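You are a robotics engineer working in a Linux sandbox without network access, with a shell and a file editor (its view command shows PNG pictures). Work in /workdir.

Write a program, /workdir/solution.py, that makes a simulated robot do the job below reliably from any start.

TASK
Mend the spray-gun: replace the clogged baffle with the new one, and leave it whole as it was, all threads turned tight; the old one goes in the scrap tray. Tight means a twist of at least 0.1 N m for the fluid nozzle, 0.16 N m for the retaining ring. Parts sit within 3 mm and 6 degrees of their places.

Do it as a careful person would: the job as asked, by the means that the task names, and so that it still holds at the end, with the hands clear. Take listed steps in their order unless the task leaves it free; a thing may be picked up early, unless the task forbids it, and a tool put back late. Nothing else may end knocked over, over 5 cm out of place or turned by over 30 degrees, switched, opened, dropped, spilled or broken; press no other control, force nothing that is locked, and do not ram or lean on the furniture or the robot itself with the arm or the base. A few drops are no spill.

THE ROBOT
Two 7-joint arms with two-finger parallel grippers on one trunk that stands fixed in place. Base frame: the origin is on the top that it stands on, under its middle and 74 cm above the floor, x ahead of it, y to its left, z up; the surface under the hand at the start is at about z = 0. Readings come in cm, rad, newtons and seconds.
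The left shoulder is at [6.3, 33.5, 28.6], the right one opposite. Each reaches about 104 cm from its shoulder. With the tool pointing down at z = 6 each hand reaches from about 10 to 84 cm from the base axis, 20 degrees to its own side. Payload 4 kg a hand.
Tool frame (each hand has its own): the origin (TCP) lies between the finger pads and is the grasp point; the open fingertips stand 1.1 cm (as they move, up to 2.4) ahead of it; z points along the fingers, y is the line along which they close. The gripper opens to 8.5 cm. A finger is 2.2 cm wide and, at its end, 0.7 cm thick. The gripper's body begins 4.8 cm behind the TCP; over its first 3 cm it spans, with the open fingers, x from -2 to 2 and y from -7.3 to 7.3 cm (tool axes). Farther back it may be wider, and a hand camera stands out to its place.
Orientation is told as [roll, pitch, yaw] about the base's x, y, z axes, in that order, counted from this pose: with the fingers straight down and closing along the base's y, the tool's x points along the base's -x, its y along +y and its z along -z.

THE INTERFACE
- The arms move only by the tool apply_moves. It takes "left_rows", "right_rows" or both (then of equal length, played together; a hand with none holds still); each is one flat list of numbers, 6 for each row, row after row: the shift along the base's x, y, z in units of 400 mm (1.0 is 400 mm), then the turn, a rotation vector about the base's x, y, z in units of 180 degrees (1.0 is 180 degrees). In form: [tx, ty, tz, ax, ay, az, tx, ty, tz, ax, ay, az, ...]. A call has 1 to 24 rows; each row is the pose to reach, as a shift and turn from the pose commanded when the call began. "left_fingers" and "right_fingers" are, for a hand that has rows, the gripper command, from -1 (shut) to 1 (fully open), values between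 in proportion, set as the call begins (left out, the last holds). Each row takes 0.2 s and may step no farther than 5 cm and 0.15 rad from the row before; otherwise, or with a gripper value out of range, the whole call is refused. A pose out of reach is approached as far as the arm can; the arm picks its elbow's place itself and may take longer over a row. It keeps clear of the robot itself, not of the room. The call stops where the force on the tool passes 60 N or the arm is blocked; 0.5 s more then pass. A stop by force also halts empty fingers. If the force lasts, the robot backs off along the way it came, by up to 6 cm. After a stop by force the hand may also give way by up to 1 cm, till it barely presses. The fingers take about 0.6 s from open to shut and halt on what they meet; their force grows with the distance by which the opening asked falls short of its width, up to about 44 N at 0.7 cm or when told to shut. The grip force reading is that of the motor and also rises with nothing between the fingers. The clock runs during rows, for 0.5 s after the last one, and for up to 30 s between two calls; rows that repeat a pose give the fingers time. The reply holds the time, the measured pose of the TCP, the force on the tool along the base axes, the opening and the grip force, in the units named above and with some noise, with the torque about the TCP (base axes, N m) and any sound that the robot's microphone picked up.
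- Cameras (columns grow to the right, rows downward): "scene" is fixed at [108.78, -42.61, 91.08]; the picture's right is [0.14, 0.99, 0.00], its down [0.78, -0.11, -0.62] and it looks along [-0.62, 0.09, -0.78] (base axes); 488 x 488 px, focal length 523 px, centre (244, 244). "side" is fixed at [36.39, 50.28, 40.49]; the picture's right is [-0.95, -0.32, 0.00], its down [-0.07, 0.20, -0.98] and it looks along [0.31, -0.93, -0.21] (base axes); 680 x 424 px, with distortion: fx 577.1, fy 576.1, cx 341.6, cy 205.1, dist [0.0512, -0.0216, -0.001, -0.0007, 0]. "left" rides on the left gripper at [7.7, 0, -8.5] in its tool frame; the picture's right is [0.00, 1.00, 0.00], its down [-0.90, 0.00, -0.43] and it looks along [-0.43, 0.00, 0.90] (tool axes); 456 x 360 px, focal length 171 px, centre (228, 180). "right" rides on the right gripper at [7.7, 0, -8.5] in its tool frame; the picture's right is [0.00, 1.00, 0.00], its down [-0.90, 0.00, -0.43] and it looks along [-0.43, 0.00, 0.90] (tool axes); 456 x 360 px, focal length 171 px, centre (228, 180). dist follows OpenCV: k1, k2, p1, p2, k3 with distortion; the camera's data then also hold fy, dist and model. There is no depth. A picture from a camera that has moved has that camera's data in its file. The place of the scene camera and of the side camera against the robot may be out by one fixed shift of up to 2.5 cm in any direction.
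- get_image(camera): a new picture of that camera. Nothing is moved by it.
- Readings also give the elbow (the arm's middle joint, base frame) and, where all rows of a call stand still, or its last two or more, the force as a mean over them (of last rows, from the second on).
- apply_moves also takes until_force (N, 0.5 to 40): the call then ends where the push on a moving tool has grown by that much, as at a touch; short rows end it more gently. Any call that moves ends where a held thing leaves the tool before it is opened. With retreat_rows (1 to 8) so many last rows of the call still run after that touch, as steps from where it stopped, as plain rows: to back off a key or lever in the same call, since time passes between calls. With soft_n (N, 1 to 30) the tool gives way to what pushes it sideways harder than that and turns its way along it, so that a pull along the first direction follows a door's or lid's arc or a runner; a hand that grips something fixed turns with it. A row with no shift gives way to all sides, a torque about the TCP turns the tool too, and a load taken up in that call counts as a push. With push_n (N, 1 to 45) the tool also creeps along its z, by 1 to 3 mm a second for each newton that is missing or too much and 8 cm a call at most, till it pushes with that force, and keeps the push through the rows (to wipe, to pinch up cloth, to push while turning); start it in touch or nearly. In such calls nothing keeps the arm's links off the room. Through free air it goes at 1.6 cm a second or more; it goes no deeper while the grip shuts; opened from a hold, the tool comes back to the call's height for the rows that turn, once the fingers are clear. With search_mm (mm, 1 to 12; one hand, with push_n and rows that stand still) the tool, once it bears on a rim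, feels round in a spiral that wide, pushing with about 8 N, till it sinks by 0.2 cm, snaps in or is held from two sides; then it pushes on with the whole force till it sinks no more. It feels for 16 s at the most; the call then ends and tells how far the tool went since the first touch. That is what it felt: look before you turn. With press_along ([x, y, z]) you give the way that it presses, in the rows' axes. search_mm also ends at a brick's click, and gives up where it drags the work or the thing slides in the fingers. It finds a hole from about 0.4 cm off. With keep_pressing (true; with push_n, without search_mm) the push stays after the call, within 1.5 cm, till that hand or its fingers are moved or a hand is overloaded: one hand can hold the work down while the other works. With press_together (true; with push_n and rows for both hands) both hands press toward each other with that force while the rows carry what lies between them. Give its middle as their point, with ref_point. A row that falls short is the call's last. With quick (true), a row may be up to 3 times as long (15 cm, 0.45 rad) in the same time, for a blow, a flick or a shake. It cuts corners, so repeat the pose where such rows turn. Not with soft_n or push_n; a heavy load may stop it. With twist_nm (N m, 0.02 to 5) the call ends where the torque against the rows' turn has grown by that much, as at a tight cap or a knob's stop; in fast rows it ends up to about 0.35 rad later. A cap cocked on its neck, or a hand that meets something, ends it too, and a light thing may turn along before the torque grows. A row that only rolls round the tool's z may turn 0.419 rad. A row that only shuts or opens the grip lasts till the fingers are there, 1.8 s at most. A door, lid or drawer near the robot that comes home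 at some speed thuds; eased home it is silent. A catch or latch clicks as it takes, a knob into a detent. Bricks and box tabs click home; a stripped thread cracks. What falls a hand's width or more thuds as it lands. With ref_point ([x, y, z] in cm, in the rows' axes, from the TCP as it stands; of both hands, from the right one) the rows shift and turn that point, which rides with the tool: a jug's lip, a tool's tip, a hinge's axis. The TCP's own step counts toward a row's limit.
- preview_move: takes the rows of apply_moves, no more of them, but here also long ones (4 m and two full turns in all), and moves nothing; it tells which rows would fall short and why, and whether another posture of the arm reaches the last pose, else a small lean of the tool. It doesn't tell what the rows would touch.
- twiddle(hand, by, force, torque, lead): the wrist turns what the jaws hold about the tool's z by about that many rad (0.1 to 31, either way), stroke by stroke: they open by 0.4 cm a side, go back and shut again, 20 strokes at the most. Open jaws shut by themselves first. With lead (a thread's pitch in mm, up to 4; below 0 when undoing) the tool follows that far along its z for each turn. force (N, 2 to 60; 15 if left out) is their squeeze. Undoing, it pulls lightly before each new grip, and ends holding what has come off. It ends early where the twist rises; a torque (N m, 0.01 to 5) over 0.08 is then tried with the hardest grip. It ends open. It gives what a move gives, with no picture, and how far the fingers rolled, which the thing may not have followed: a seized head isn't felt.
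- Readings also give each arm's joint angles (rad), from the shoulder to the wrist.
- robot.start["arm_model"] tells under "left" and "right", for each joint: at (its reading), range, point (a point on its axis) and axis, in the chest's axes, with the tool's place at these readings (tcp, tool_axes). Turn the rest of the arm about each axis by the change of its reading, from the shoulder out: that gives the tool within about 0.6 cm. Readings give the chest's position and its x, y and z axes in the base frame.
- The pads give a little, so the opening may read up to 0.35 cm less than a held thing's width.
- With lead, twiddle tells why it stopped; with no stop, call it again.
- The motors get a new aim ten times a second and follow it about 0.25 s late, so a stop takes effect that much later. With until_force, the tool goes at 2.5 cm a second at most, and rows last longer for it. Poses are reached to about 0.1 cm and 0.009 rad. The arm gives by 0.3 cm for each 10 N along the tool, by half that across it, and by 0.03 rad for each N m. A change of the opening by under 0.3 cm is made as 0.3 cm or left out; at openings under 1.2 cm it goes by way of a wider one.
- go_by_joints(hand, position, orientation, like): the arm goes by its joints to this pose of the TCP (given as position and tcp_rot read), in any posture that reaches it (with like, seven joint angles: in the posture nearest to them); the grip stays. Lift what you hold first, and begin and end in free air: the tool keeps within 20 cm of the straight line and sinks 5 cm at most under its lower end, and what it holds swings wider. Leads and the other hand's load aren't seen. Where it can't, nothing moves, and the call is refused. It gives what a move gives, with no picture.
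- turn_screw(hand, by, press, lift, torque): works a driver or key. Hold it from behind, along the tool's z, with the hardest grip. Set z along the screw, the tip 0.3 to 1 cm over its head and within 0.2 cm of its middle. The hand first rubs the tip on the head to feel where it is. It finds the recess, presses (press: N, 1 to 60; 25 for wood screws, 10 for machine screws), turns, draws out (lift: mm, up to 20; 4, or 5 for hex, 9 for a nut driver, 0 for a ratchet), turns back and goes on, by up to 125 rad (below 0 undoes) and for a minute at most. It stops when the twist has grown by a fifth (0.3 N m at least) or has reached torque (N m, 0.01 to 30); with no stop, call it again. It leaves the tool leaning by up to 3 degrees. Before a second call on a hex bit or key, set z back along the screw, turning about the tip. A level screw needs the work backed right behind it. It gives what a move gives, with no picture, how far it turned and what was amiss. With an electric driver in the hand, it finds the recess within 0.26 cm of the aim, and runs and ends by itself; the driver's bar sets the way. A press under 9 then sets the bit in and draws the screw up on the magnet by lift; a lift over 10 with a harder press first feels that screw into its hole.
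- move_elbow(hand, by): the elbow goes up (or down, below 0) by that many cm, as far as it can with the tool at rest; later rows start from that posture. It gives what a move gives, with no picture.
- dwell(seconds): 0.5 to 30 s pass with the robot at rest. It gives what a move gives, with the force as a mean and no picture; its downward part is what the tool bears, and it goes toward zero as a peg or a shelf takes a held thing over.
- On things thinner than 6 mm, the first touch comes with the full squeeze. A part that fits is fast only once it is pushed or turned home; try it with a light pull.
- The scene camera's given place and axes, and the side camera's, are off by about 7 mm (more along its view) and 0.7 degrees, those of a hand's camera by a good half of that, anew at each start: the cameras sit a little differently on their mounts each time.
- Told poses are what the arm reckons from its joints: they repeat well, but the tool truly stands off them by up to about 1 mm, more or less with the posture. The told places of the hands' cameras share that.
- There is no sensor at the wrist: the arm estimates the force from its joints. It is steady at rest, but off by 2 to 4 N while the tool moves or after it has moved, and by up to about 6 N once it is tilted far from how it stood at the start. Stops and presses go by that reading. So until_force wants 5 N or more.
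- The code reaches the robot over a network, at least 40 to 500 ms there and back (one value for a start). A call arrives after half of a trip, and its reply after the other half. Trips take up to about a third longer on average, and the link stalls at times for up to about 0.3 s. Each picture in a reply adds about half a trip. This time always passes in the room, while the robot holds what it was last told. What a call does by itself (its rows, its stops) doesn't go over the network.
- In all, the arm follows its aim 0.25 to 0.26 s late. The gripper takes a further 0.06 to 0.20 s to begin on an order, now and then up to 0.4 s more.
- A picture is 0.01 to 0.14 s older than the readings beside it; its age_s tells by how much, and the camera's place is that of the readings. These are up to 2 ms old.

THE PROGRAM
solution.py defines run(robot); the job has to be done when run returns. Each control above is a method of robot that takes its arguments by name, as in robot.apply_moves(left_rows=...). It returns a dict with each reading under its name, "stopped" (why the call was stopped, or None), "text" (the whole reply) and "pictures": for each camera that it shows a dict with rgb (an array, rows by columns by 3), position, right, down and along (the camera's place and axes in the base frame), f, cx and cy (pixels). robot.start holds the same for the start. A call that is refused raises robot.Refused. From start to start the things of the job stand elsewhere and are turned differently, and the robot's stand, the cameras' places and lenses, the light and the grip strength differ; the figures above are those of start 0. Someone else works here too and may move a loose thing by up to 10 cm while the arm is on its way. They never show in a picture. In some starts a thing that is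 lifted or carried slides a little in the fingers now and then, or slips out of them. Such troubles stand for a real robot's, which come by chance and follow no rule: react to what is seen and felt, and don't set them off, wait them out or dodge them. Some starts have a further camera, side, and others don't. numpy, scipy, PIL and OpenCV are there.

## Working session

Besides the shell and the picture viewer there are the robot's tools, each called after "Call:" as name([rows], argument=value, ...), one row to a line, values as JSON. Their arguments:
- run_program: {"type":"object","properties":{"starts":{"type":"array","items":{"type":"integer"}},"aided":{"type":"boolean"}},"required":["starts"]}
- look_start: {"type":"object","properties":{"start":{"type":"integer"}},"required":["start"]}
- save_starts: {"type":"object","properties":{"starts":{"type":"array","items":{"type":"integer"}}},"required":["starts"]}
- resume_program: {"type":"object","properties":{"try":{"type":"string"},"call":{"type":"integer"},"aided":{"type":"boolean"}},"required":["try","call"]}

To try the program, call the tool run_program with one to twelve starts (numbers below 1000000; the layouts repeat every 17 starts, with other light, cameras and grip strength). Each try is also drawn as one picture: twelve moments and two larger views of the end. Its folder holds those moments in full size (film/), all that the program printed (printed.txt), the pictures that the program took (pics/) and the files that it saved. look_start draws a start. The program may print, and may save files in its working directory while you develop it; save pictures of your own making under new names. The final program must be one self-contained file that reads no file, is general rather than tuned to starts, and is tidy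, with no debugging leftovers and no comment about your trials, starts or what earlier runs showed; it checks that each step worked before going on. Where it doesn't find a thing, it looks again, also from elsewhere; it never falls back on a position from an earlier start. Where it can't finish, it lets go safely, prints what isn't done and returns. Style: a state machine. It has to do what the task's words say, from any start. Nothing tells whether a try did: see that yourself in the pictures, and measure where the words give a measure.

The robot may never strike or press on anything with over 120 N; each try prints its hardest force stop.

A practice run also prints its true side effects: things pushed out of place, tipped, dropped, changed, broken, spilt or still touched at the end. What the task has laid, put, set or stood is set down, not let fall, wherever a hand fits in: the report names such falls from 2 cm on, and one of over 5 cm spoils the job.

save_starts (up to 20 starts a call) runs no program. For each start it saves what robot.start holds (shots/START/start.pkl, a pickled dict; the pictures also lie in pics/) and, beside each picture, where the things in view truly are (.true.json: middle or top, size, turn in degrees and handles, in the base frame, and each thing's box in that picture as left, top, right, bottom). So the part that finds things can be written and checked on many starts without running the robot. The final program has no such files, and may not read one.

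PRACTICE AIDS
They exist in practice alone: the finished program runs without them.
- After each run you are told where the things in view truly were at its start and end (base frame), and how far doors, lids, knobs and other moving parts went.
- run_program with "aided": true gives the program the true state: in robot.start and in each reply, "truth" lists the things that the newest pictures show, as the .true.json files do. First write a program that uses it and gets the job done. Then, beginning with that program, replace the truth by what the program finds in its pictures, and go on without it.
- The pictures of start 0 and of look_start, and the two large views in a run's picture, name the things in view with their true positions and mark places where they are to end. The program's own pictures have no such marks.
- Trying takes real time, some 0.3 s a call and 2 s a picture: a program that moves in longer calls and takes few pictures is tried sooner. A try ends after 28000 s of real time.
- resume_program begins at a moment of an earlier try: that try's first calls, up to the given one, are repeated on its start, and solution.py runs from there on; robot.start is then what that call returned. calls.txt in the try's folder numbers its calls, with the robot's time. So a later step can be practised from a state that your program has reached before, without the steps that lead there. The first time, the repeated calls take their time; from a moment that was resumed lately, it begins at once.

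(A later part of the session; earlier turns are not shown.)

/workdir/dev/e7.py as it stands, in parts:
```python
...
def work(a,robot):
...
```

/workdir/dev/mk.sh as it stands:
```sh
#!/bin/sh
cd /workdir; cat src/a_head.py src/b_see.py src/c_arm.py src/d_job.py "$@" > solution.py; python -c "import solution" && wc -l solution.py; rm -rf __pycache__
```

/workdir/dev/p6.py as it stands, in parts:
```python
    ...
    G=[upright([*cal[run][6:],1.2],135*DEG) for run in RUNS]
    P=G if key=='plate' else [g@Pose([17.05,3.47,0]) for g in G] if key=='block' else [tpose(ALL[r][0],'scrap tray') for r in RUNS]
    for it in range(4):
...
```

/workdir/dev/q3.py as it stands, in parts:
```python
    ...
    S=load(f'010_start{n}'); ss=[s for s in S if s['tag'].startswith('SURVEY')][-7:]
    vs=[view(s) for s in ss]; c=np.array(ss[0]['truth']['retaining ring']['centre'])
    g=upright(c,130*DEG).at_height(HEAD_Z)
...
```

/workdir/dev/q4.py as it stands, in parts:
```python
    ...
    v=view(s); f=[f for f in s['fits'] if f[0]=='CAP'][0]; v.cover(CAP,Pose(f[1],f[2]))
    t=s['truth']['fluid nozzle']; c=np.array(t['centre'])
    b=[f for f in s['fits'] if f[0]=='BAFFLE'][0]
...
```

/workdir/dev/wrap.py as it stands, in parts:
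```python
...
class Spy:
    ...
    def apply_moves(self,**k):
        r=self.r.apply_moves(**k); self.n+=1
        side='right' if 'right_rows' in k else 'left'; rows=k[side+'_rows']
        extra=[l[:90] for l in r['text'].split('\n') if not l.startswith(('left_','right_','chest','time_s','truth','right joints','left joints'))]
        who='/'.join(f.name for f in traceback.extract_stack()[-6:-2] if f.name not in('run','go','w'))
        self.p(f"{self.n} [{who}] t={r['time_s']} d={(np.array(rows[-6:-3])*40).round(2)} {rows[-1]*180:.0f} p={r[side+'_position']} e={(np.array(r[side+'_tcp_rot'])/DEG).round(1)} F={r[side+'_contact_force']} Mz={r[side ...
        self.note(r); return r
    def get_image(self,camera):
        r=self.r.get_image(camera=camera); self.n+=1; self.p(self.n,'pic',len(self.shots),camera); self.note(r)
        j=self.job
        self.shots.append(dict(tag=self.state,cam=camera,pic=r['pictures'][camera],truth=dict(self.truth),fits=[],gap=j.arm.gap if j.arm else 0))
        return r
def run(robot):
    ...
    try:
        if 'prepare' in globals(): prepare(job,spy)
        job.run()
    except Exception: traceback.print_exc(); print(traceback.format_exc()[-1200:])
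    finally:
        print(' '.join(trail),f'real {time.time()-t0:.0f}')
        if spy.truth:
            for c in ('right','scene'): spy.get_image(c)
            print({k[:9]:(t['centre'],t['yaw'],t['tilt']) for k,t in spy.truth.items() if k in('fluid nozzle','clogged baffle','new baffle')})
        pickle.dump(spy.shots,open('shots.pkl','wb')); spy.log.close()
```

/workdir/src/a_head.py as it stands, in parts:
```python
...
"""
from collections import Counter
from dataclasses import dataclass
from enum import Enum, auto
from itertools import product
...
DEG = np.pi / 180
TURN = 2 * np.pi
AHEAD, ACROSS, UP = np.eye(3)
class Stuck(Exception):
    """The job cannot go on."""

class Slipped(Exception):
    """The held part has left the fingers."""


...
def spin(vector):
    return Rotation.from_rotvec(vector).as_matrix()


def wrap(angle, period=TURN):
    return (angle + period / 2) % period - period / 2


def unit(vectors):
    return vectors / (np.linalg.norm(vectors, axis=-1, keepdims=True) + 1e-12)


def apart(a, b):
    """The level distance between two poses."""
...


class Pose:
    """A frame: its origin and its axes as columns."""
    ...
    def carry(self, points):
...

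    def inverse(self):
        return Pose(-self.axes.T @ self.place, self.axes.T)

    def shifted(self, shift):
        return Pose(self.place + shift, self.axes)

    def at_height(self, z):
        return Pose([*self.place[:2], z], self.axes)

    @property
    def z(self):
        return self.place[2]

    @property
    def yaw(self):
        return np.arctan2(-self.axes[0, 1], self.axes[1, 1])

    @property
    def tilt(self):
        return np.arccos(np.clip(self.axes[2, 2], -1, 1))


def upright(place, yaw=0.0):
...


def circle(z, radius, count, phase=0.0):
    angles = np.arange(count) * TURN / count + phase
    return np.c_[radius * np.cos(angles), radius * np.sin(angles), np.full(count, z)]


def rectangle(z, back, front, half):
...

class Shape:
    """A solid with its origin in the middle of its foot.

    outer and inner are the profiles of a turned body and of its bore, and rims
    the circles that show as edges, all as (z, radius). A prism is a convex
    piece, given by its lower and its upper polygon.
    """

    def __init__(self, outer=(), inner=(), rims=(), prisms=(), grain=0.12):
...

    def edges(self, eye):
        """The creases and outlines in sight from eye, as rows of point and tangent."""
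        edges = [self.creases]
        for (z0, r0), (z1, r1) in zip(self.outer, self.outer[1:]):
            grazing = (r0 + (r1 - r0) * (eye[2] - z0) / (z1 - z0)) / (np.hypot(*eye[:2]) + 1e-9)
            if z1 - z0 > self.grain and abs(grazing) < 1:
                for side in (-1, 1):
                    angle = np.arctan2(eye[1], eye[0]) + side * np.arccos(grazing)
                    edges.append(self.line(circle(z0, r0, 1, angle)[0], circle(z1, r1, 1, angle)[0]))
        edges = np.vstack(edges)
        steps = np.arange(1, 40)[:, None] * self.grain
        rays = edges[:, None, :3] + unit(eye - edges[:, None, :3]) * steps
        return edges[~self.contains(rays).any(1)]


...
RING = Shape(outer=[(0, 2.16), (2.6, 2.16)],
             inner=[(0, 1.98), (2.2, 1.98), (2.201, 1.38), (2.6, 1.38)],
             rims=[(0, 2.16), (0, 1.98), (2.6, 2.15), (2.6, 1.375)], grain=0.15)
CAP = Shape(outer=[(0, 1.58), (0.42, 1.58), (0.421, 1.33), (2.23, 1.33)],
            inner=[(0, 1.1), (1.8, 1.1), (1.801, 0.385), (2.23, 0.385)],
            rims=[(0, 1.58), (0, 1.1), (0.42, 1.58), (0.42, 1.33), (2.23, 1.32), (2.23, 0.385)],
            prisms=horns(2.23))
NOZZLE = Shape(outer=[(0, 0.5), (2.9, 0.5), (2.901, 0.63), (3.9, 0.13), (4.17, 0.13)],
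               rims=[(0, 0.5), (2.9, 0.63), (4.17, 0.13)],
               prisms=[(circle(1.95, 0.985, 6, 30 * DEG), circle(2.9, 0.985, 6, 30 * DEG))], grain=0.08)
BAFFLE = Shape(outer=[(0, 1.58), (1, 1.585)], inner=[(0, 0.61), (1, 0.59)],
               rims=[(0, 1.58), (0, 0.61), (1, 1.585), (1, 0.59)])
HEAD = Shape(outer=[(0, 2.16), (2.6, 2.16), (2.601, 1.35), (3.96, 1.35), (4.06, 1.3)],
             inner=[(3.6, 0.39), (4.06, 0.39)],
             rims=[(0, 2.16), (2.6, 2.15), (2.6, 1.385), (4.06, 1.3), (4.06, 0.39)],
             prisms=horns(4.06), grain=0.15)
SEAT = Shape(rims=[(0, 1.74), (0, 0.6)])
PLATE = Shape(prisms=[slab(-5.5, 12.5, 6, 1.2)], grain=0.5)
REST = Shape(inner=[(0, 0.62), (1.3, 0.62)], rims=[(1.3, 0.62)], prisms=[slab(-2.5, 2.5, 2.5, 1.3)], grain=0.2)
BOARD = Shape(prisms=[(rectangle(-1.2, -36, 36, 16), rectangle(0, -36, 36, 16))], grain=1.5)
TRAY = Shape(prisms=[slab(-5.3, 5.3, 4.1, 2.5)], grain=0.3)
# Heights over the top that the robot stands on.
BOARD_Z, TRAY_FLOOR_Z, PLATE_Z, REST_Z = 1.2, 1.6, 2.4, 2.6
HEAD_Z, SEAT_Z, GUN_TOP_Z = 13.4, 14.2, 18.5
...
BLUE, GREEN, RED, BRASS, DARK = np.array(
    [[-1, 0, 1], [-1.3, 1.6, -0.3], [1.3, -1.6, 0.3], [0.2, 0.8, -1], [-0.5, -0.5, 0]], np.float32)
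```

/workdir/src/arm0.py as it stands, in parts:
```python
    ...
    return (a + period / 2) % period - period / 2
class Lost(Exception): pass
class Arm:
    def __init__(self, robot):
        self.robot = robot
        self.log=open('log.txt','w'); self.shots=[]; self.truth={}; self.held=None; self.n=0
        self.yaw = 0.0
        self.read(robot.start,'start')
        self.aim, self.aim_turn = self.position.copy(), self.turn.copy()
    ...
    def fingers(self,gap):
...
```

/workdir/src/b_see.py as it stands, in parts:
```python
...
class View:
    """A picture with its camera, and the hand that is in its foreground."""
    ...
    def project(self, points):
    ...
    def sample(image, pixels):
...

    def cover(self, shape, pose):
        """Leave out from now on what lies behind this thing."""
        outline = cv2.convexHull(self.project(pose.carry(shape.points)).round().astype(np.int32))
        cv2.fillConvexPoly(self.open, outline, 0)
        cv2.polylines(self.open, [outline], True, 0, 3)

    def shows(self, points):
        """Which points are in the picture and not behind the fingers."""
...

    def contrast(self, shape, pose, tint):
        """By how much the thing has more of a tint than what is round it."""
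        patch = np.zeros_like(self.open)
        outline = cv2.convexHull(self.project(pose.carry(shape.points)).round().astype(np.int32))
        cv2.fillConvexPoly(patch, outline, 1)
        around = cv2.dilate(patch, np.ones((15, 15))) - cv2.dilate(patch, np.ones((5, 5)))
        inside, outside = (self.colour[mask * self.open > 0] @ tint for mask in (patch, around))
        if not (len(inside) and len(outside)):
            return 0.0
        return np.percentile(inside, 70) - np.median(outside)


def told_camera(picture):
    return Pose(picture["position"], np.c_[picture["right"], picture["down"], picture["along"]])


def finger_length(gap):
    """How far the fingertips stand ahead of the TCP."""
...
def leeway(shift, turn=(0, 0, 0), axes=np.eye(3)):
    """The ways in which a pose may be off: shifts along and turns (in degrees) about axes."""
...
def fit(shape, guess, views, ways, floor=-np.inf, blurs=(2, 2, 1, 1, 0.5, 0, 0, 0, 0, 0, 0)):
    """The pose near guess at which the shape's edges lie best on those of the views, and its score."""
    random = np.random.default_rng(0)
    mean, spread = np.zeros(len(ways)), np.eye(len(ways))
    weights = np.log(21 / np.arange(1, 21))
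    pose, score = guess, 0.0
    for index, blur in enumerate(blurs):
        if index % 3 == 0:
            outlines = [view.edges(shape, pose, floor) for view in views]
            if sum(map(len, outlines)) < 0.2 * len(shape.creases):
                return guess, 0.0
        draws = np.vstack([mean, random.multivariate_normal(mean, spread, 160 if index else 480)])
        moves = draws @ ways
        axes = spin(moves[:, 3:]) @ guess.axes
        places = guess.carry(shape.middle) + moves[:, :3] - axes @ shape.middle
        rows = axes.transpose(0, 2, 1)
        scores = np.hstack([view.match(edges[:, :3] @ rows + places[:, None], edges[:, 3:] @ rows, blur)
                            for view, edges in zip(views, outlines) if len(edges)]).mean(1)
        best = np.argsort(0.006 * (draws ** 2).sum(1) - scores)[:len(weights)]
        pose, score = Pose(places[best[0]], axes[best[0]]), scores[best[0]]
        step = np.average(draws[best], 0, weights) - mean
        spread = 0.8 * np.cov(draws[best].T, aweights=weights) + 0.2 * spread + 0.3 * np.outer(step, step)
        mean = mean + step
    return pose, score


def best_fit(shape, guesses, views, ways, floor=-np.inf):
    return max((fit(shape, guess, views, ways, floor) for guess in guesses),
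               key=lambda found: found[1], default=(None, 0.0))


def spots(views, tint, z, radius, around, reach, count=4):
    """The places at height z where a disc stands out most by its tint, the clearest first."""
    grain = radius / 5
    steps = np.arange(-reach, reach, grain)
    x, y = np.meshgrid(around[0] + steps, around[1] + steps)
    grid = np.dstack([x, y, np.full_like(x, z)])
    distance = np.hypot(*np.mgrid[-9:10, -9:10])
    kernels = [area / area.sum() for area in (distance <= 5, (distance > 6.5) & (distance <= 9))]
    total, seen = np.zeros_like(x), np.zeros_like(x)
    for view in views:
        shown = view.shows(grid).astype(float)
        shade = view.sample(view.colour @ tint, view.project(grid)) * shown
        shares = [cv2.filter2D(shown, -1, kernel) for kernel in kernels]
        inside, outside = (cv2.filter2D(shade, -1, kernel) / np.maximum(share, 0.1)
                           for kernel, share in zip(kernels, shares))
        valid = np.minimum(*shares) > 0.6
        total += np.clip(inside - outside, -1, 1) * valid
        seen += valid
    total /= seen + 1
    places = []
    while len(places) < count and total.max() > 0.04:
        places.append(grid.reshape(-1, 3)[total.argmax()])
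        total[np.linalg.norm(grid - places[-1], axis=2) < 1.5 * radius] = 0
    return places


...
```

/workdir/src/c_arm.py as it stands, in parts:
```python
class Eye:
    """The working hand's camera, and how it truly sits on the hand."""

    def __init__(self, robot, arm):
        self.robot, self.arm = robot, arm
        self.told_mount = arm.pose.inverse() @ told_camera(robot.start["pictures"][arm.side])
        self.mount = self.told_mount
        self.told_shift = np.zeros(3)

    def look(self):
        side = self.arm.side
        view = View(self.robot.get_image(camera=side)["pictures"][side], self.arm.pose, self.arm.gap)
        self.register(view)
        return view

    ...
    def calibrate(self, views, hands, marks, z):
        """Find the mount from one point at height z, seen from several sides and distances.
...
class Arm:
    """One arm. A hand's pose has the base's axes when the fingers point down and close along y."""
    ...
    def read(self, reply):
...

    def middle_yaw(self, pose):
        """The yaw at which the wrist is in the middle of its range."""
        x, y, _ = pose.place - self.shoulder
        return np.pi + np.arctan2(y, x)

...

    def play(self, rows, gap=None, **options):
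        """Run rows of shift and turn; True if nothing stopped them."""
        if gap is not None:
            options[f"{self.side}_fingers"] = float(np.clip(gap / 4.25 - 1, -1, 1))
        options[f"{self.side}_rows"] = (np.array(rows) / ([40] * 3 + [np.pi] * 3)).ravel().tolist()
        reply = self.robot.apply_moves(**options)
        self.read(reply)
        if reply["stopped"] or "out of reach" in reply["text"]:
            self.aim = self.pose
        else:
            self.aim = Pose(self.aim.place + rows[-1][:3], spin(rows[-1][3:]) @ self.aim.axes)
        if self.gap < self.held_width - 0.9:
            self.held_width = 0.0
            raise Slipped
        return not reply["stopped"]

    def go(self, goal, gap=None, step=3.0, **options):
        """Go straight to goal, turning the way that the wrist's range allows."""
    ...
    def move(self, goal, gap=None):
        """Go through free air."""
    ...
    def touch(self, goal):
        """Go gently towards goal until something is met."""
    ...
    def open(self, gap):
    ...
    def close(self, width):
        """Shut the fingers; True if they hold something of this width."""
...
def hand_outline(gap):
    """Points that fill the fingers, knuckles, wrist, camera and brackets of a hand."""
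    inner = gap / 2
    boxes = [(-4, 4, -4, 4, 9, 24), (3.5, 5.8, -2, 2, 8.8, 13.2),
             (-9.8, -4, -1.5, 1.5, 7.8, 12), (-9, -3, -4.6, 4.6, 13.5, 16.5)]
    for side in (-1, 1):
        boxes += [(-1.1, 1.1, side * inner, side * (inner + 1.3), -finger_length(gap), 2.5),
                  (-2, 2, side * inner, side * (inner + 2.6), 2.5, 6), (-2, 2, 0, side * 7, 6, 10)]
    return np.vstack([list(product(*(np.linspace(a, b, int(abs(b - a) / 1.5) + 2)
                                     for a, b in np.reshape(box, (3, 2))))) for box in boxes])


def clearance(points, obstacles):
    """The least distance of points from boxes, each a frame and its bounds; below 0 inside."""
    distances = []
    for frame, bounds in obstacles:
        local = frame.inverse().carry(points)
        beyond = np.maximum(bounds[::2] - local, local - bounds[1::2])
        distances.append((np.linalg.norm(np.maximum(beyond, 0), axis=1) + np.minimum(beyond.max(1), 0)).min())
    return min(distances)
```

```bash
cd /workdir && mkdir -p old && cp -r src old/src_010 && python - <<'E'
s=open('src/a_head.py').read()
s=s.replace("from collections import Counter\n","from collections import Counter\nfrom contextlib import suppress\n")
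s=s.replace('''class Slipped(Exception):
    """The held part has left the fingers."""
''','''class Lost(Exception):
    """A thing is not where it was thought to be; if none is named, it is the part in work."""

    def __init__(self, thing=None):
        super().__init__()
        self.thing = thing
''')
s=s.replace('''    @property
    def tilt(self):''','''    @property
    def lean(self):
        """How far the z axis is tipped towards x."""
        return np.arctan2(self.axes[0, 2], self.axes[2, 2])

    @property
    def tilt(self):''')
s=s.replace('''def circle(z,''','''def leaning(yaw, lean):
    return Pose(np.zeros(3), spin(UP * yaw) @ spin(ACROSS * lean))


def circle(z,''')
s=s.replace('''class Shape:''','''class Box:
    """The room that something takes up: a frame, and bounds along its x, y and z."""

    def __init__(self, frame, *bounds):
        self.frame, self.bounds = frame, np.reshape(bounds, (3, 2))
        self.corners = frame.carry(list(product(*self.bounds)))

    def clearance(self, points):
        """The least distance of the points from the box; below 0 inside."""
        local = self.frame.inverse().carry(points)
        beyond = np.maximum(self.bounds[:, 0] - local, local - self.bounds[:, 1])
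        return (np.linalg.norm(np.maximum(beyond, 0), axis=-1) + np.minimum(beyond.max(-1), 0)).min()


class Shape:''')
s=s.replace('''    def edges(self, eye):
        """The creases''','''    def resting(self, axes, place):
        """Its pose when it lies on the point place, turned to these axes."""
        return Pose(place - axes @ self.middle, axes).at_height(place[2] - (self.points @ axes[2]).min())

    def edges(self, eye):
        """The creases''')
open('src/a_head.py','w').write(s)

s=open('src/b_see.py').read()
s=s.replace('''    def cover(self, shape, pose):
        """Leave out from now on what lies behind this thing."""
        outline = cv2.convexHull(self.project(pose.carry(shape.points)).round().astype(np.int32))
        cv2.fillConvexPoly(self.open, outline, 0)
        cv2.polylines(self.open, [outline], True, 0, 3)
''','''    def patch(self, points):
        outline = cv2.convexHull(self.project(points).round().astype(np.int32))
        return cv2.fillConvexPoly(np.zeros_like(self.open), outline, 1)

    def cover(self, points):
        """Leave out from now on what lies behind the thing that these points span."""
        self.open[cv2.dilate(self.patch(points), np.ones((3, 3))) > 0] = 0
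''')
a=s.index("    def contrast("); b=s.index("def told_camera")
s=s[:a]+'''    def contrast(self, points, tint):
        """By how much the thing that these points span has more of a tint than what is round it."""
        patch = self.patch(points)
        around = cv2.dilate(patch, np.ones((15, 15))) - cv2.dilate(patch, np.ones((5, 5)))
        inside, outside = (self.colour[mask * self.open > 0] @ tint for mask in (patch, around))
        if not (len(inside) and len(outside)):
            return 0.0
        return np.percentile(inside, 70) - np.median(outside)

    def bare(self, points):
        """Whether the area that these points span is all of one colour."""
        tints = self.colour[self.patch(points) * self.open > 0] @ np.c_[BLUE, GREEN, BRASS]
        return not len(tints) or np.percentile(np.abs(tints - np.median(tints, 0)).max(1), 97) < 0.35


'''+s[b:]
a=s.index("def spots(")
s=s[:a]+'''def spots(views, tints, radius, area, count=4):
    """The places in a level area where a disc stands out most by one of the tints."""
    x, y = np.meshgrid(*(np.arange(*bounds, radius / 4) for bounds in area.bounds[:2]))
    grid = area.frame.carry(np.dstack([x, y, np.full_like(x, area.bounds[2, 0])]))
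    distance = np.hypot(*np.mgrid[-7:8, -7:8])
    kernels = [part / part.sum() for part in (distance <= 4, (distance > 5.2) & (distance <= 7.2))]
    totals, seen = np.zeros((len(tints),) + x.shape), np.zeros_like(x)
    for view in views:
        shown = view.shows(grid).astype(float)
        colour = view.sample(view.colour, view.project(grid))
        shares = [cv2.filter2D(shown, -1, kernel) for kernel in kernels]
        valid = np.minimum(*shares) > 0.5
        seen += valid
        for total, tint in zip(totals, tints):
            inside, outside = (cv2.filter2D(colour @ tint * shown, -1, kernel) / np.maximum(share, 0.1)
                               for kernel, share in zip(kernels, shares))
            total += np.clip(inside - outside, -1, 1) * valid
    places = []
    for total in totals / (seen + 1):
        for _ in range(count):
            if total.max() > 0.04:
                places.append(grid.reshape(-1, 3)[total.argmax()])
                total[np.linalg.norm(grid - places[-1], axis=2) < 2 * radius] = 0
    return places


def find_head(view, around, reach):
    """The likeliest pose of the gun's head, a brass cap in a blue ring, and its score."""
    found = []
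    for tint, z, radius in ((BLUE, 1.8, 2.2), (BRASS, 4.0, 1.2)):
        area = Box(Pose(around).at_height(HEAD_Z), -reach, reach, -reach, reach, z, z)
        for place in spots([view], [tint], radius, area, count=5):
            guesses = [upright(place, yaw).at_height(HEAD_Z) for yaw in (0, 60 * DEG, 120 * DEG)]
            pose, score = best_fit(HEAD, guesses, [view], leeway((0.8, 0.8, 0), (0, 0, 25)))
            ring, cap = (np.median(view.sample(view.colour @ BLUE, view.project(pose.carry(points))))
                         for points in (circle(2.6, 1.85, 24), circle(4.06, 0.8, 24)))
            found.append((pose, score * np.clip((ring - cap) / 0.8, 0, 1)))
    return best(found)


'''
s=s.replace('''def best_fit(shape, guesses, views, ways, floor=-np.inf):
    return max((fit(shape, guess, views, ways, floor) for guess in guesses),
               key=lambda found: found[1], default=(None, 0.0))
''','''def best(found):
    return max(found, key=lambda find: find[1], default=(None, 0.0))


def best_fit(shape, guesses, views, ways):
    return best(fit(shape, guess, views, ways) for guess in guesses)
''')
s=s.replace('''        best = np.argsort(0.006 * (draws ** 2).sum(1) - scores)[:len(weights)]
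        pose, score = Pose(places[best[0]], axes[best[0]]), scores[best[0]]
        step = np.average(draws[best], 0, weights) - mean
        spread = 0.8 * np.cov(draws[best].T,''','''        elite = np.argsort(0.006 * (draws ** 2).sum(1) - scores)[:len(weights)]
        pose, score = Pose(places[elite[0]], axes[elite[0]]), scores[elite[0]]
        step = np.average(draws[elite], 0, weights) - mean
        spread = 0.8 * np.cov(draws[elite].T,''')
open('src/b_see.py','w').write(s)

s=open('src/c_arm.py').read()
s=s.replace('''    """The working hand's camera, and how it truly sits on the hand."""''','''    """A hand's camera, and how it truly sits on the hand."""''')
s=s.replace('''        side = self.arm.side
        view = View(self.robot.get_image(camera=side)["pictures"][side], self.arm.pose, self.arm.gap)
''','''        reply = self.robot.get_image(camera=self.arm.side)
        self.arm.read(reply)
        self.arm.check_grip()
        view = View(reply["pictures"][self.arm.side], self.arm.pose, self.arm.gap)
''')
s=s.replace('''    def middle_yaw(self, pose):''','''    def check_grip(self):
        if self.gap < self.held_width - 0.9:
            self.held_width = 0.0
            raise Lost

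    def middle_yaw(self, pose):''')
a=s.index("    def play("); b=s.index("    def go(")
s=s[:a]+'''    def stretch(self, pose):
        """The line from the shoulder to the wrist, as a share of the arm's span."""
        return (pose.carry(self.hand_length * UP) - self.shoulder) / self.span

    def reaches(self, pose):
        stretch = self.stretch(pose)
        return 0.4 < np.linalg.norm(stretch) < 0.985 and unit(stretch) @ pose.axes[:, 2] < 0.55

    def drawn_in(self, pose):
        """The pose, brought as much nearer to the shoulder as the arm's span requires."""
        while np.linalg.norm(self.stretch(pose)) > 0.985:
            pose = pose.shifted(-0.3 * unit(self.stretch(pose) * [1, 1, 0]))
        return pose

    def raise_elbow(self):
        with suppress(self.robot.Refused):
            self.read(self.robot.move_elbow(hand=self.side, by=15))

    def play(self, rows, gap=None, **options):
        """Run rows of shift and turn; True if they ran to their end."""
        if gap is not None:
            options[f"{self.side}_fingers"] = float(np.clip(gap / 4.25 - 1, -1, 1))
        options[f"{self.side}_rows"] = (np.array(rows) / ([40] * 3 + [np.pi] * 3)).ravel().tolist()
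        reply = self.robot.apply_moves(**options)
        self.read(reply)
        ended = not reply["stopped"] and "out of reach" not in reply["text"]
        self.aim = Pose(self.aim.place + rows[-1][:3], spin(rows[-1][3:]) @ self.aim.axes) if ended else self.pose
        self.check_grip()
        return ended

'''+s[b:]
s=s.replace("boxes = [(-4, 4, -4, 4, 9, 24),","boxes = [(-4.5, 4.5, -4.5, 4.5, 9, 36),")
s=s[:s.index("def clearance(")]
open('src/c_arm.py','w').write(s)
E
cat > src/d_job.py <<'E'
# ------------------------------------------------------------------- the job

TRAVEL_Z, SEARCH_Z, LOOKOUT_Z = 23.5, 26.0, 32.0
WIDE_OPEN, PLAY = 8.5, 1.6      # the fingers' full opening, and their opening beyond a part's width
LEANS = np.array([-42, -20, 0, 20, 42, 56]) * DEG       # of the hand, from camera down to camera up

# The room that the gun takes up on its plate: head, body, knob and clamp.
GUN_BOXES = [(-2.2, 2.2, -2.2, 2.2, 0, 17.3), (-5.5, 13.8, -1.5, 1.5, 0, 10.5), (-1, 1, -3.2, 0, 0, 8.5),
             (4.5, 10.5, -3, 5.5, 0, 6.5)]

# Where a part that meets a rim is tried next, along and across the finger pads.
PECKS = 0.14 * np.array([(0, 0, 0), (1, 0, 0), (-1, 0, 0), (0, 1, 0), (0, -1, 0),
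                         (2, 0, 0), (-2, 0, 0), (3, 0, 0), (-3, 0, 0)])


@dataclass(eq=False)
class Thing:
    name: str
    shape: Shape
    radius: float = 0.0     # of the spot by which it is first noticed
    tint: object = None     # None if it has no telling colour
    period: float = 0.0     # the turn after which it looks the same; 0 if it is round
    tilts: tuple = (0,)     # at which it can come to rest, in degrees
    mounted: bool = False
    pose: Pose = None       # where it was last seen

    def attitudes(self):
        for tilt in self.tilts:
            headings = np.arange(0, 360, 45) if tilt % 180 else [0]
            for heading, roll in product(headings, np.arange(0, round(self.period / DEG) or 1, 90 if tilt else 45)):
                yield Rotation.from_euler("ZYZ", [heading, tilt, roll], degrees=True).as_matrix()


@dataclass(eq=False)
class Part(Thing):
    width: float = 0.0      # between the fingers
    reach: float = 0.0      # the TCP's height over its foot when gripped
    seat: float = 0.0       # its foot's height on the gun
    entry: float = 0.0      # the height of what it has to pass on its way there
    pitch: float = 0.0
    thread: float = 0.0     # the turn from tight to free
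    twist: float = 0.0      # the torque to tighten to, with room for the error of its reading
    undone: float = 0.0     # how far it is turned back from tight

    @property
    def level(self):
        """Its foot's height on the gun, as far as it is undone."""
        return self.seat + np.clip(self.undone, 0, self.thread) / TURN * self.pitch


class State(Enum):
    FIND_GUN = auto()
    SURVEY = auto()
    NEXT_STEP = auto()
    SEARCH = auto()
    GRIP = auto()
    UNSCREW = auto()
    LIFT = auto()
    PARK = auto()
    REST = auto()
    SCRAP = auto()
    MOUNT = auto()
    ALIGN = auto()
    TIGHTEN = auto()
    INSPECT = auto()
    DONE = auto()


class Job:
    """The state machine. Each state is a method that returns the next state."""

    MOST_VISITS = 10

    def __init__(self, robot):
        self.robot = robot
        self.eyes = {side: Eye(robot, Arm(robot, side)) for side in ("left", "right")}
        self.ring = Part("retaining ring", RING, 2.2, BLUE, tilts=(0, 90, 180), mounted=True, width=4.36,
                         reach=2.6, seat=HEAD_Z, entry=GUN_TOP_Z, pitch=0.125, thread=3 * TURN, twist=0.45)
        self.cap = Part("air cap", CAP, 1.5, BRASS, np.pi, tilts=(0, 97), mounted=True, width=2.67,
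                        reach=3.1, seat=15.2, entry=17.5)
        self.nozzle = Part("fluid nozzle", NOZZLE, 1.0, None, 60 * DEG, tilts=(0, 85), mounted=True, width=1.67,
                           reach=4.5, seat=13.3, entry=15.2, pitch=0.1, thread=4 * TURN, twist=0.33)
        baffle = dict(tilts=(0, 90), width=3.15, reach=2.55, seat=SEAT_Z, entry=SEAT_Z)
        self.old = Part("clogged baffle", BAFFLE, 1.6, mounted=True, **baffle)
        self.new = Part("new baffle", BAFFLE, 1.6, GREEN, **baffle)
        self.parts = [self.ring, self.cap, self.nozzle, self.old, self.new]
        self.tray = Thing("scrap tray", TRAY, 4.5, RED, np.pi)
        self.block = Thing("nozzle's block", BLOCK, 0.62, None, 90 * DEG)
        self.seat = Thing("gun's seat", SEAT, mounted=True)
        self.beneath = {self.new: self.seat, self.nozzle: self.new, self.cap: self.nozzle, self.ring: self.cap}
        self.plan = [(self.ring, State.PARK), (self.cap, State.PARK), (self.nozzle, State.REST),
                     (self.old, State.SCRAP), (self.new, State.MOUNT),
                     (self.nozzle, State.MOUNT), (self.nozzle, State.TIGHTEN), (self.cap, State.MOUNT),
                     (self.ring, State.MOUNT), (self.cap, State.ALIGN), (self.ring, State.TIGHTEN)]
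        self.arm = self.eye = self.gun = self.board = self.cap_yaw = None
        self.part = self.errand = self.hold = self.missing = self.interrupted = None
        self.visits, self.doubted, self.clutter = Counter(), [], []

    def run(self):
        state = State.FIND_GUN
        try:
            while state is not State.DONE:
                self.visits[state, self.part, self.errand] += 1
                if self.repeats(state) >= self.MOST_VISITS:
                    raise Stuck(f"the step {state.name} keeps failing")
                try:
                    state = getattr(self, state.name.lower())()
                except Lost as lost:
                    self.missing = lost.thing or self.part
                    self.interrupted = state if lost.thing else State.GRIP
                    if state is State.GRIP:
                        self.doubted.append(self.part.pose)
                    state = State.SEARCH
            print("Done: the new baffle is in, both threads are tight and the old baffle is in the tray.")
        except (Stuck, self.robot.Refused) as trouble:
            self.give_up(trouble)

    def repeats(self, state):
        return self.visits[state, self.part, self.errand] - 1

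    def after(self, state):
        """What follows when a state has put the part down, be it for good or on the way."""
        return State.NEXT_STEP if state is self.errand else State.GRIP

    def give_up(self, trouble):
        """Put down what is held, take the hand away and say what is left undone."""
        troubles = (Stuck, Lost, self.robot.Refused)
        if self.part:
            arm = self.arm
            with suppress(*troubles):
                if arm.held_width and not self.part.mounted:
                    self.park()
            with suppress(*troubles):
                if arm.held_width and not self.part.mounted:
                    arm.touch(arm.aim.at_height(self.part.reach))
            with suppress(*troubles):
                arm.open(max(arm.gap, self.part.width + PLAY))
                arm.go(arm.drawn_in(arm.aim.at_height(LOOKOUT_Z)), step=1.0, until_force=15)
            self.plan.insert(0, (self.part, self.errand))
        steps = ", ".join(f"{errand.name.lower()} the {part.name}" for part, errand in self.plan)
        print(f"Not done: {trouble}. Left to do or to check: {steps}.")

    # States

    def find_gun(self):
        """Find the gun's head from afar, choose the arm and move the other one aside."""
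        repeats = self.repeats(State.FIND_GUN)
        if repeats:
            for arm in (eye.arm for eye in self.eyes.values()):
                place = arm.shoulder + (35 + 12 * (repeats % 2)) * AHEAD
                arm.move(upright(place, (repeats % 3 + 1) * 90 * DEG).at_height(LOOKOUT_Z + 8))
        views = [eye.look() for eye in self.eyes.values()]
        views.append(View(self.robot.get_image(camera="scene")["pictures"]["scene"]))
        self.gun, score = best(find_head(view, 55 * AHEAD, 75) for view in views)
        if score < 0.7:
            return State.FIND_GUN
        self.eye, idle = sorted(self.eyes.values(), key=lambda eye: abs(eye.arm.shoulder[1] - self.gun.place[1]))
        self.arm = self.eye.arm
        idle.arm.move(Pose([36, 0.7 * idle.arm.shoulder[1], max(idle.arm.pose.z, LOOKOUT_Z)], idle.arm.pose.axes))
        return State.SURVEY

    def survey(self):
        """Circle over the gun: calibrate the camera on its head and find the other things."""
        arm, head = self.arm, self.gun
        views, hands, marks = [], [], []
        for z, swing in ((LOOKOUT_Z, -135), (LOOKOUT_Z, 45), (22, 135), (22, 45), (22, -45), (22, -135), (18, -135)):
            arm.move(arm.drawn_in(upright(head.place, arm.middle_yaw(head) + swing * DEG).at_height(z)), WIDE_OPEN)
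            if views:
                views.append(self.eye.look())
                head, score = fit(HEAD, head.at_height(HEAD_Z), views[-1:], leeway((0.5, 0.5, 0.3), (0, 0, 6)))
            else:
                arm.raise_elbow()
                views.append(self.eye.look())
                head, score = find_head(views[0], head.place, 25)
            if score < 0.6:
                break
            hands.append(arm.pose)
            marks.append(head.carry(3 * UP))
        arm.move(arm.aim.at_height(max(arm.aim.z, TRAVEL_Z)))
        if score < 0.6:
            return State.FIND_GUN
        mark, misfit = self.eye.calibrate(views, hands, marks, HEAD_Z + 3)
        if misfit > 1.5:
            return State.SURVEY

        guesses = [upright(mark, yaw).at_height(BOARD_Z) for yaw in np.arange(8) * 45 * DEG]
        self.gun, _ = best_fit(PLATE, guesses, views, leeway((0, 0, 0), (0, 0, 20)))
        head, _ = best_fit(HEAD, [guess.at_height(HEAD_Z) for guess in guesses[:4]], views[2:],
                           leeway((0.05, 0.05, 0), (0, 0, 20)))
        self.cap_yaw = head.yaw - self.gun.yaw
        guesses = [self.gun @ Pose([x, y, 0]) for x in (-3, 3) for y in (-3, 3)]
        self.board, _ = best_fit(BOARD, guesses, views, leeway((2.5, 2.5, 0), axes=self.gun.axes))
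        if self.board.inverse().carry(mark)[1] < 0:     # the gun stands towards the board's back, its +y
            self.board = self.board @ leaning(np.pi, 0)
        self.seat.pose = self.gun.at_height(SEAT_Z)
        for part in self.parts:
            if part.mounted:
                part.pose = head.at_height(part.seat)
        for thing in (self.block, self.tray, self.new):
            if not self.notice(thing, views):
                self.seek(thing)
        return State.NEXT_STEP

    def next_step(self):
        if not self.plan:
            return State.INSPECT
        self.part, self.errand = self.plan.pop(0)
        return State.ALIGN if self.errand is State.ALIGN else State.GRIP

    def search(self):
        if not self.arm.held_width:
            self.arm.open(max(self.arm.gap, self.part.width + PLAY))
        self.seek(self.missing)
        return self.interrupted

    def grip(self):
        """Close in on the part, looking at it again at each stage, and take it."""
        arm, part = self.arm, self.part
        yaw, lean = self.choose_grip(part)
        self.travel(self.hand_at(part, yaw, lean).shifted(4.5 * UP), part.width + PLAY)
        self.expect(part, self.look(), 0.5)
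        hand = self.hand_at(part, yaw, lean)
        if apart(hand, arm.pose) > 0.4:
            self.travel(hand.shifted(4.5 * UP))
        if not arm.go(hand, step=0.5, until_force=10):
            arm.move(arm.drawn_in(arm.aim.at_height(hand.z + 4.5)))
            return State.GRIP
        self.expect(part, self.look(), 0.25)
        hand = self.hand_at(part, yaw, lean)
        if np.linalg.norm(hand.place - arm.pose.place) > 0.12 or abs(wrap(hand.yaw - arm.pose.yaw)) > 3 * DEG:
            arm.go(hand, until_force=10)
        if not arm.close(part.width):
            raise Lost
        self.doubted.clear()
        # The pads centre the part between them and square its axis with them.
        hold = arm.pose.inverse() @ part.pose
        axis = hold.axes[:, 2]
        self.hold = Pose(hold.place * [1, 0, 1], spin(np.cross(axis, unit(axis * [1, 0, 1]))) @ hold.axes)
        if part.mounted and part.thread:
            return State.TIGHTEN if self.errand is State.TIGHTEN else State.UNSCREW
        return State.LIFT

    def unscrew(self):
        part = self.part
        self.wind(max(part.thread - part.undone, 0) + (np.pi if self.repeats(State.UNSCREW) else 60 * DEG))
        return State.LIFT if self.comes_off() else State.UNSCREW

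    def lift(self):
        part = self.part
        top = part.entry + part.reach + 0.5 if part.mounted else self.arm.pose.z + 2
        if not self.arm.go(self.arm.aim.at_height(top), step=0.4, until_force=12):
            return State.LIFT
        part.mounted, part.undone = False, part.thread
        if self.errand is not State.SCRAP and abs(self.hold.lean) > 10 * DEG:
            return State.PARK
        return State.MOUNT if self.errand is State.TIGHTEN else self.errand

    def park(self):
        """Stand the part on a free spot of the board.

        If the hand cannot lean far enough for that, the part is laid on its
        side so that the next grip can stand it up.
        """
        part = self.part
        lying = part.tilts[1] * DEG
        tilt = min((0, lying, -lying), key=lambda tilt: abs(self.lean_for(tilt) + self.hold.lean - tilt) + 0.1 * abs(tilt))
        choices = {}
        for rank, spot in enumerate(self.free_spots()):
            sideways = self.arm.middle_yaw(spot) + np.sign(tilt * self.arm.shoulder[1]) * 90 * DEG
            for yaw in self.yaws(spot):
                cost = abs(wrap(yaw - sideways)) if tilt else 0.3 * abs(wrap(yaw - self.work_yaw()))
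                choices[spot, yaw] = self.hand_over(spot, yaw, tilt), cost + 0.2 * rank
        spot, yaw = self.roomiest(choices)
        self.travel(self.hand_over(spot, yaw, tilt).shifted(7 * UP))
        if not self.look().bare(spot.carry(circle(0, 3.5, 12))) and self.repeats(State.PARK) < 4:
            self.clutter.append(Box(spot, -3, 3, -3, 3, 0, 3))
            return State.PARK
        self.set_down(spot, yaw, tilt)
        return self.after(State.PARK)

    def rest(self):
        """Stand the nozzle in the hole of its block."""
        block = self.block
        yaw = self.roomiest({yaw: (self.hand_over(block.pose, yaw), 0.3 * abs(wrap(yaw - self.work_yaw())))
                             for yaw in self.yaws(block.pose)})
        self.travel(self.hand_over(block.pose, yaw) @ Pose([2.5, 0, 3.5]))
        self.expect(block, self.look(), 0.4)
        if not self.insert(block.pose, yaw, BLOCK_Z):
            return State.REST
        self.let_go(BOARD_Z)
        return self.after(State.REST)

    def scrap(self):
        """Lay the old baffle in the tray."""
        spot = self.tray.pose.at_height(TRAY_FLOOR_Z)
        yaw, tilt = self.roomiest({
            (yaw, tilt): (self.hand_over(spot, yaw, tilt), 0.3 * abs(wrap(yaw - self.work_yaw())) + 5 * abs(tilt))
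            for yaw, tilt in product(self.yaws(spot), LEANS)})
        for height in (10, 3.5):
            self.travel(self.hand_over(spot, yaw, tilt).shifted(height * UP))
            self.expect(self.tray, self.look(), 0.4)
            if apart(self.tray.pose, spot) > 0.8:
                raise Lost(self.tray)
        self.set_down(spot, yaw, tilt)
        return State.NEXT_STEP

    def mount(self):
        """Put the part on the gun, aiming at what it goes onto."""
        part, yaw = self.part, self.work_yaw()
        base = self.beneath[part]
        self.travel(self.hand_over(self.gun.at_height(part.entry), yaw) @ Pose([2.5, 0, 2.2]))
        before = base.pose
        self.expect(base, self.look(), 0.3)
        self.gun = self.gun.shifted(base.pose.place - before.place)
        goal = Pose((self.gun.place + base.pose.place) / 2 if part is self.nozzle else base.pose.place)
        if part is self.cap:
            yaw += wrap(self.gun.yaw + self.cap_yaw - self.hold.yaw - yaw, np.pi)
        if not self.insert(goal.at_height(part.level), yaw, part.entry):
            fresh_grip = State.REST if part is self.nozzle else State.PARK
            return fresh_grip if self.repeats(State.MOUNT) % 2 else State.MOUNT
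        part.mounted = True
        self.let_go(part.level)
        if not part.thread and apart(part.pose, goal) > 0.18 + 0.02 * self.repeats(State.MOUNT):
            return State.GRIP
        return self.after(State.MOUNT)

    def align(self):
        """Turn the cap on its seat until its horns stand as they did."""
        arm, cap = self.arm, self.cap
        error = self.horn_error()
        if abs(error) < (2.5 + 0.5 * self.repeats(State.ALIGN)) * DEG:
            return State.NEXT_STEP
        arm.touch(self.hand_at(cap, self.work_yaw(), 0).shifted(0.65 * UP))
        if arm.close(cap.width):
            arm.held_width = 0.0
            arm.roll(-error)
        arm.open(cap.width + PLAY)
        return State.ALIGN

    def tighten(self):
        """Start the thread, run the part down and draw it up in small steps."""
        arm, part = self.arm, self.part
        if part.undone > part.thread - np.pi:
            arm.touch(arm.aim.shifted(-0.2 * UP))
            self.wind(-TURN)
            if self.comes_off():
                return State.LIFT
        self.wind(min(30 * DEG - part.undone, 0), twist_nm=0.5)
        twists = []
        while part.undone > -1.5 * TURN:
            self.wind(-3.5 * DEG, spare=0 if twists else 80 * DEG)
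            twists.append(arm.twist)
            if twists[-1] - np.clip(np.median(twists[:5]), 0, 0.2) > part.twist:
                if part.undone > np.pi:     # it binds before it is home, so it has gone on askew
                    return State.UNSCREW
                self.let_go(part.seat)
                return State.NEXT_STEP
        raise Stuck(f"the {part.name} does not get tight")

    def inspect(self):
        """See that the head is whole and its horns stand as they did; then clear the hand."""
        if abs(self.horn_error()) > 4.5 * DEG:
            self.plan = [(self.cap, State.ALIGN), (self.ring, State.TIGHTEN)]
            return State.NEXT_STEP
        self.arm.move(self.arm.aim.at_height(LOOKOUT_Z), WIDE_OPEN)
        return State.DONE

    # Looking

    def look(self):
        """A new view. It also tells how a held part sits in the fingers now."""
        part, view = self.part, self.eye.look()
        if self.arm.held_width:
            guess = view.hand @ self.hold
            slide = {self.ring: 0.2, self.cap: 0.2, self.nozzle: 0.1}.get(part, 0)
            ways = np.vstack([leeway((0.25, 0.05, slide), axes=view.hand.axes),
                              leeway((0, 0, 0), (0, 0, 8 * (part is self.cap)), guess.axes)])
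            pose, score = fit(part.shape, guess, [view], ways)
            if score > 0.35:
                self.hold = view.hand.inverse() @ pose
            view.cover(pose.carry(part.shape.points))
        return view

    def match(self, thing, guess, views, slack):
        """The best pose of a thing within about slack of a guess, and its score."""
        roll, floor = min(thing.period / DEG / 3, 20), -np.inf
        if guess.tilt > 10 * DEG:
            ways = np.vstack([leeway((slack, slack, 0.05), (0, 0, 15)), leeway((0, 0, 0), (3, 3, roll), guess.axes)])
        else:
            ways = leeway((slack, slack, 0), (0, 0, roll))
            if thing is self.nozzle:
                floor = guess.z + 1.5
            elif thing is self.cap and self.ring.mounted:
                floor = self.ring.level + 2.6
        pose, score = fit(thing.shape, guess, views, ways, floor)
        points = pose.carry(thing.shape.points)
        return pose, score * (thing.tint is None or max(view.contrast(points, thing.tint) for view in views) > 0.15)

    def expect(self, thing, view, slack):
        """See a thing close to where it should be."""
        pose, score = self.match(thing, thing.pose, [view], slack)
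        if score < 0.45:
            raise Lost(thing)
        thing.pose = pose

    def notice(self, thing, views):
        """Find a thing anywhere in the views, however it has come to lie; True if it is found."""
        found = []
        if thing in self.parts and self.part:
            homes = [self.gun.at_height(thing.level)] + [self.block.pose] * (thing is self.nozzle)
            found = [self.match(thing, home @ leaning(turn, 0), views, 0.3)
                     for home in homes for turn in (0, thing.period / 2)]
        for view, box in product(views, self.gun_boxes() + self.part_boxes(thing)):
            view.cover(box.corners)
        tints = [BLUE, DARK, -DARK] if thing.tint is None else [thing.tint]
        for x, y, _ in spots(views, tints, thing.radius, Box(self.board, -46, 46, -23, 18, 1.2, 1.2)):
            place = np.array([x, y, self.ground(x, y) if thing in self.parts else BOARD_Z])
            found += [self.match(thing, thing.shape.resting(axes, place), views, max(0.25 * thing.radius, 0.4))
                      for axes in thing.attitudes()]
        pose, score = best((pose, score * 0.8 ** sum(apart(pose, doubt) < 1 for doubt in self.doubted))
                           for pose, score in found if score > 0.55)
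        if pose:
            thing.pose, thing.mounted = pose, pose.z > HEAD_Z - 1
        return pose is not None

    def seek(self, thing):
        """Look for a thing from two sides: first where the hand is, then elsewhere over the board."""
        arm = self.arm
        for lookout in [arm.aim] + [self.board @ Pose([x, y, 0]) for x, y in ((-18, 0), (18, 0), (0, -12), (0, 8))]:
            views = []
            for turn in (-90 * DEG, 90 * DEG):
                self.travel(upright(lookout.place, arm.middle_yaw(lookout) + turn).at_height(SEARCH_Z),
                            None if arm.held_width else WIDE_OPEN)
                arm.raise_elbow()
                views.append(self.look())
            gun_seen = self.follow_gun(views)
            if gun_seen if thing.mounted and thing is not self.part else self.notice(thing, views):
                return
        raise Stuck(f"the {thing.name} is not to be seen")

    def follow_gun(self, views):
        """See whether the gun has been moved, and with it all that is on it; True if it is in sight."""
        guesses = [self.gun.shifted([x, y, 0]) for x, y in product(range(-8, 9, 4), repeat=2)]
        pose, score = best_fit(PLATE, guesses, views, leeway((1.5, 1.5, 0), (0, 0, 8)))
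        if score > 0.8 and (apart(pose, self.gun) > 0.7 or abs(wrap(pose.yaw - self.gun.yaw)) > 3 * DEG):
            for thing in self.parts + [self.seat]:
                if thing.mounted:
                    thing.pose = pose @ self.gun.inverse() @ thing.pose
            self.gun = pose
        return score > 0.8

    def horn_error(self):
        """Look at the head: by how much the cap is turned from how it stood."""
        self.travel(upright(self.gun.place, self.work_yaw()).at_height(21), self.ring.width + PLAY)
        view = self.look()
        for part in (self.ring, self.cap):
            self.expect(part, view, 0.2)
        return wrap(self.cap.pose.yaw - self.gun.yaw - self.cap_yaw, np.pi)

    # The room on the board

    def gun_boxes(self):
        return [Box(self.gun, *bounds) for bounds in GUN_BOXES]

    def part_boxes(self, without):
        return [Box(part.pose, *[-part.radius, part.radius] * 2, 0, 2 * part.shape.middle[2])
                for part in self.parts if part.pose and not part.mounted and part is not without]

    def grounds(self):
        """What a part can lie on: the gun's plate, the block, the tray's floor and the board."""
        return [Box(self.gun, -5.5, 12.5, -6, 6, -2, PLATE_Z - BOARD_Z),
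                Box(self.block.pose, -2.5, 2.5, -2.5, 2.5, -2, BLOCK_Z - BOARD_Z),
                Box(self.tray.pose, -5.5, 5.5, -4.3, 4.3, -2, TRAY_FLOOR_Z - BOARD_Z),
                Box(self.board, -36, 36, -16, 16, -2, 0)]

    def ground(self, x, y):
        return max((box.corners[:, 2].max() for box in self.grounds() if box.clearance([x, y, 0]) < 0), default=0.0)

    def obstacles(self):
        """What the hand must keep off while it handles the part."""
        leaflet = Box(self.board, -60, 60, 18, 60, -5, 26)
        walls = [Box(self.tray.pose, x - dx, x + dx, y - dy, y + dy, 0, 2.5) for side in (-1, 1)
                 for x, y, dx, dy in ((5.3 * side, 0, 0.2, 4.3), (0, 4.1 * side, 5.5, 0.2))]
        return self.gun_boxes() + self.part_boxes(self.part) + self.grounds()[:3] + walls + [leaflet] + self.clutter

    def free_spots(self):
        """A few places on the board with room all round, the nearest to the gun first."""
        obstacles = self.obstacles()

        def merit(local):
            place = self.board.carry(local)
            room = min(*(box.clearance(place) for box in obstacles), 36 - abs(local[0]), 16 - abs(local[1]), 7.0)
            return room - 0.05 * np.linalg.norm(place - self.gun.carry(5 * AHEAD))

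        chosen = []
        for local in sorted(product(range(-30, 31), range(-12, 13), [0]), key=merit, reverse=True):
            spot = self.board @ Pose(local)
            if len(chosen) < 4 and all(apart(spot, other) > 6 for other in chosen):
                chosen += [spot] * bool(self.arm.reaches(spot.at_height(TRAVEL_Z)))
        return chosen

    def roomiest(self, choices):
        """Of choices, each with a hand pose and a cost, the one in reach with the most room for its cost."""
        outline, obstacles = hand_outline(self.part.width + PLAY), self.obstacles()

        def merit(choice):
            hand, cost = choices[choice]
            points = hand.carry(outline)
            rooms = np.array([box.clearance(points) for box in obstacles])
            return (np.minimum(rooms, 2) + 10 * np.minimum(rooms, 0.2)).sum() - cost

        reached = [choice for choice, (hand, _) in choices.items()
                   if self.arm.reaches(hand) and abs(self.arm.swing(hand)) <= Arm.SWING]
        if not reached:
            raise Stuck(f"the place of the {self.part.name} is out of reach")
        return max(reached, key=merit)

    # Poses of the hand

    def work_yaw(self):
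        """The hand's yaw at the gun: the fingers close along the gun, with the wrist near its middle."""
        middle = self.arm.middle_yaw(self.gun)
        return middle + wrap(self.gun.yaw + 90 * DEG - middle, np.pi)

    def yaws(self, pose):
        yaws = self.work_yaw() + np.arange(24) * 15 * DEG
        return yaws[np.abs(wrap(yaws - self.arm.middle_yaw(pose))) <= Arm.SWING]

    def choose_grip(self, part):
        """The hand's yaw and lean for taking the part, best in line with it."""
        if part.mounted:
            if part.thread and self.errand is not State.TIGHTEN:
                return self.arm.middle_yaw(part.pose) - 120 * DEG, 0
            return self.work_yaw(), 0
        random = np.random.default_rng(self.repeats(State.GRIP))
        choices = {}
        for yaw, lean in product(self.yaws(part.pose), LEANS):
            hand = self.hand_at(part, yaw, lean)
            if abs(wrap(hand.yaw - yaw)) <= 7.5 * DEG:
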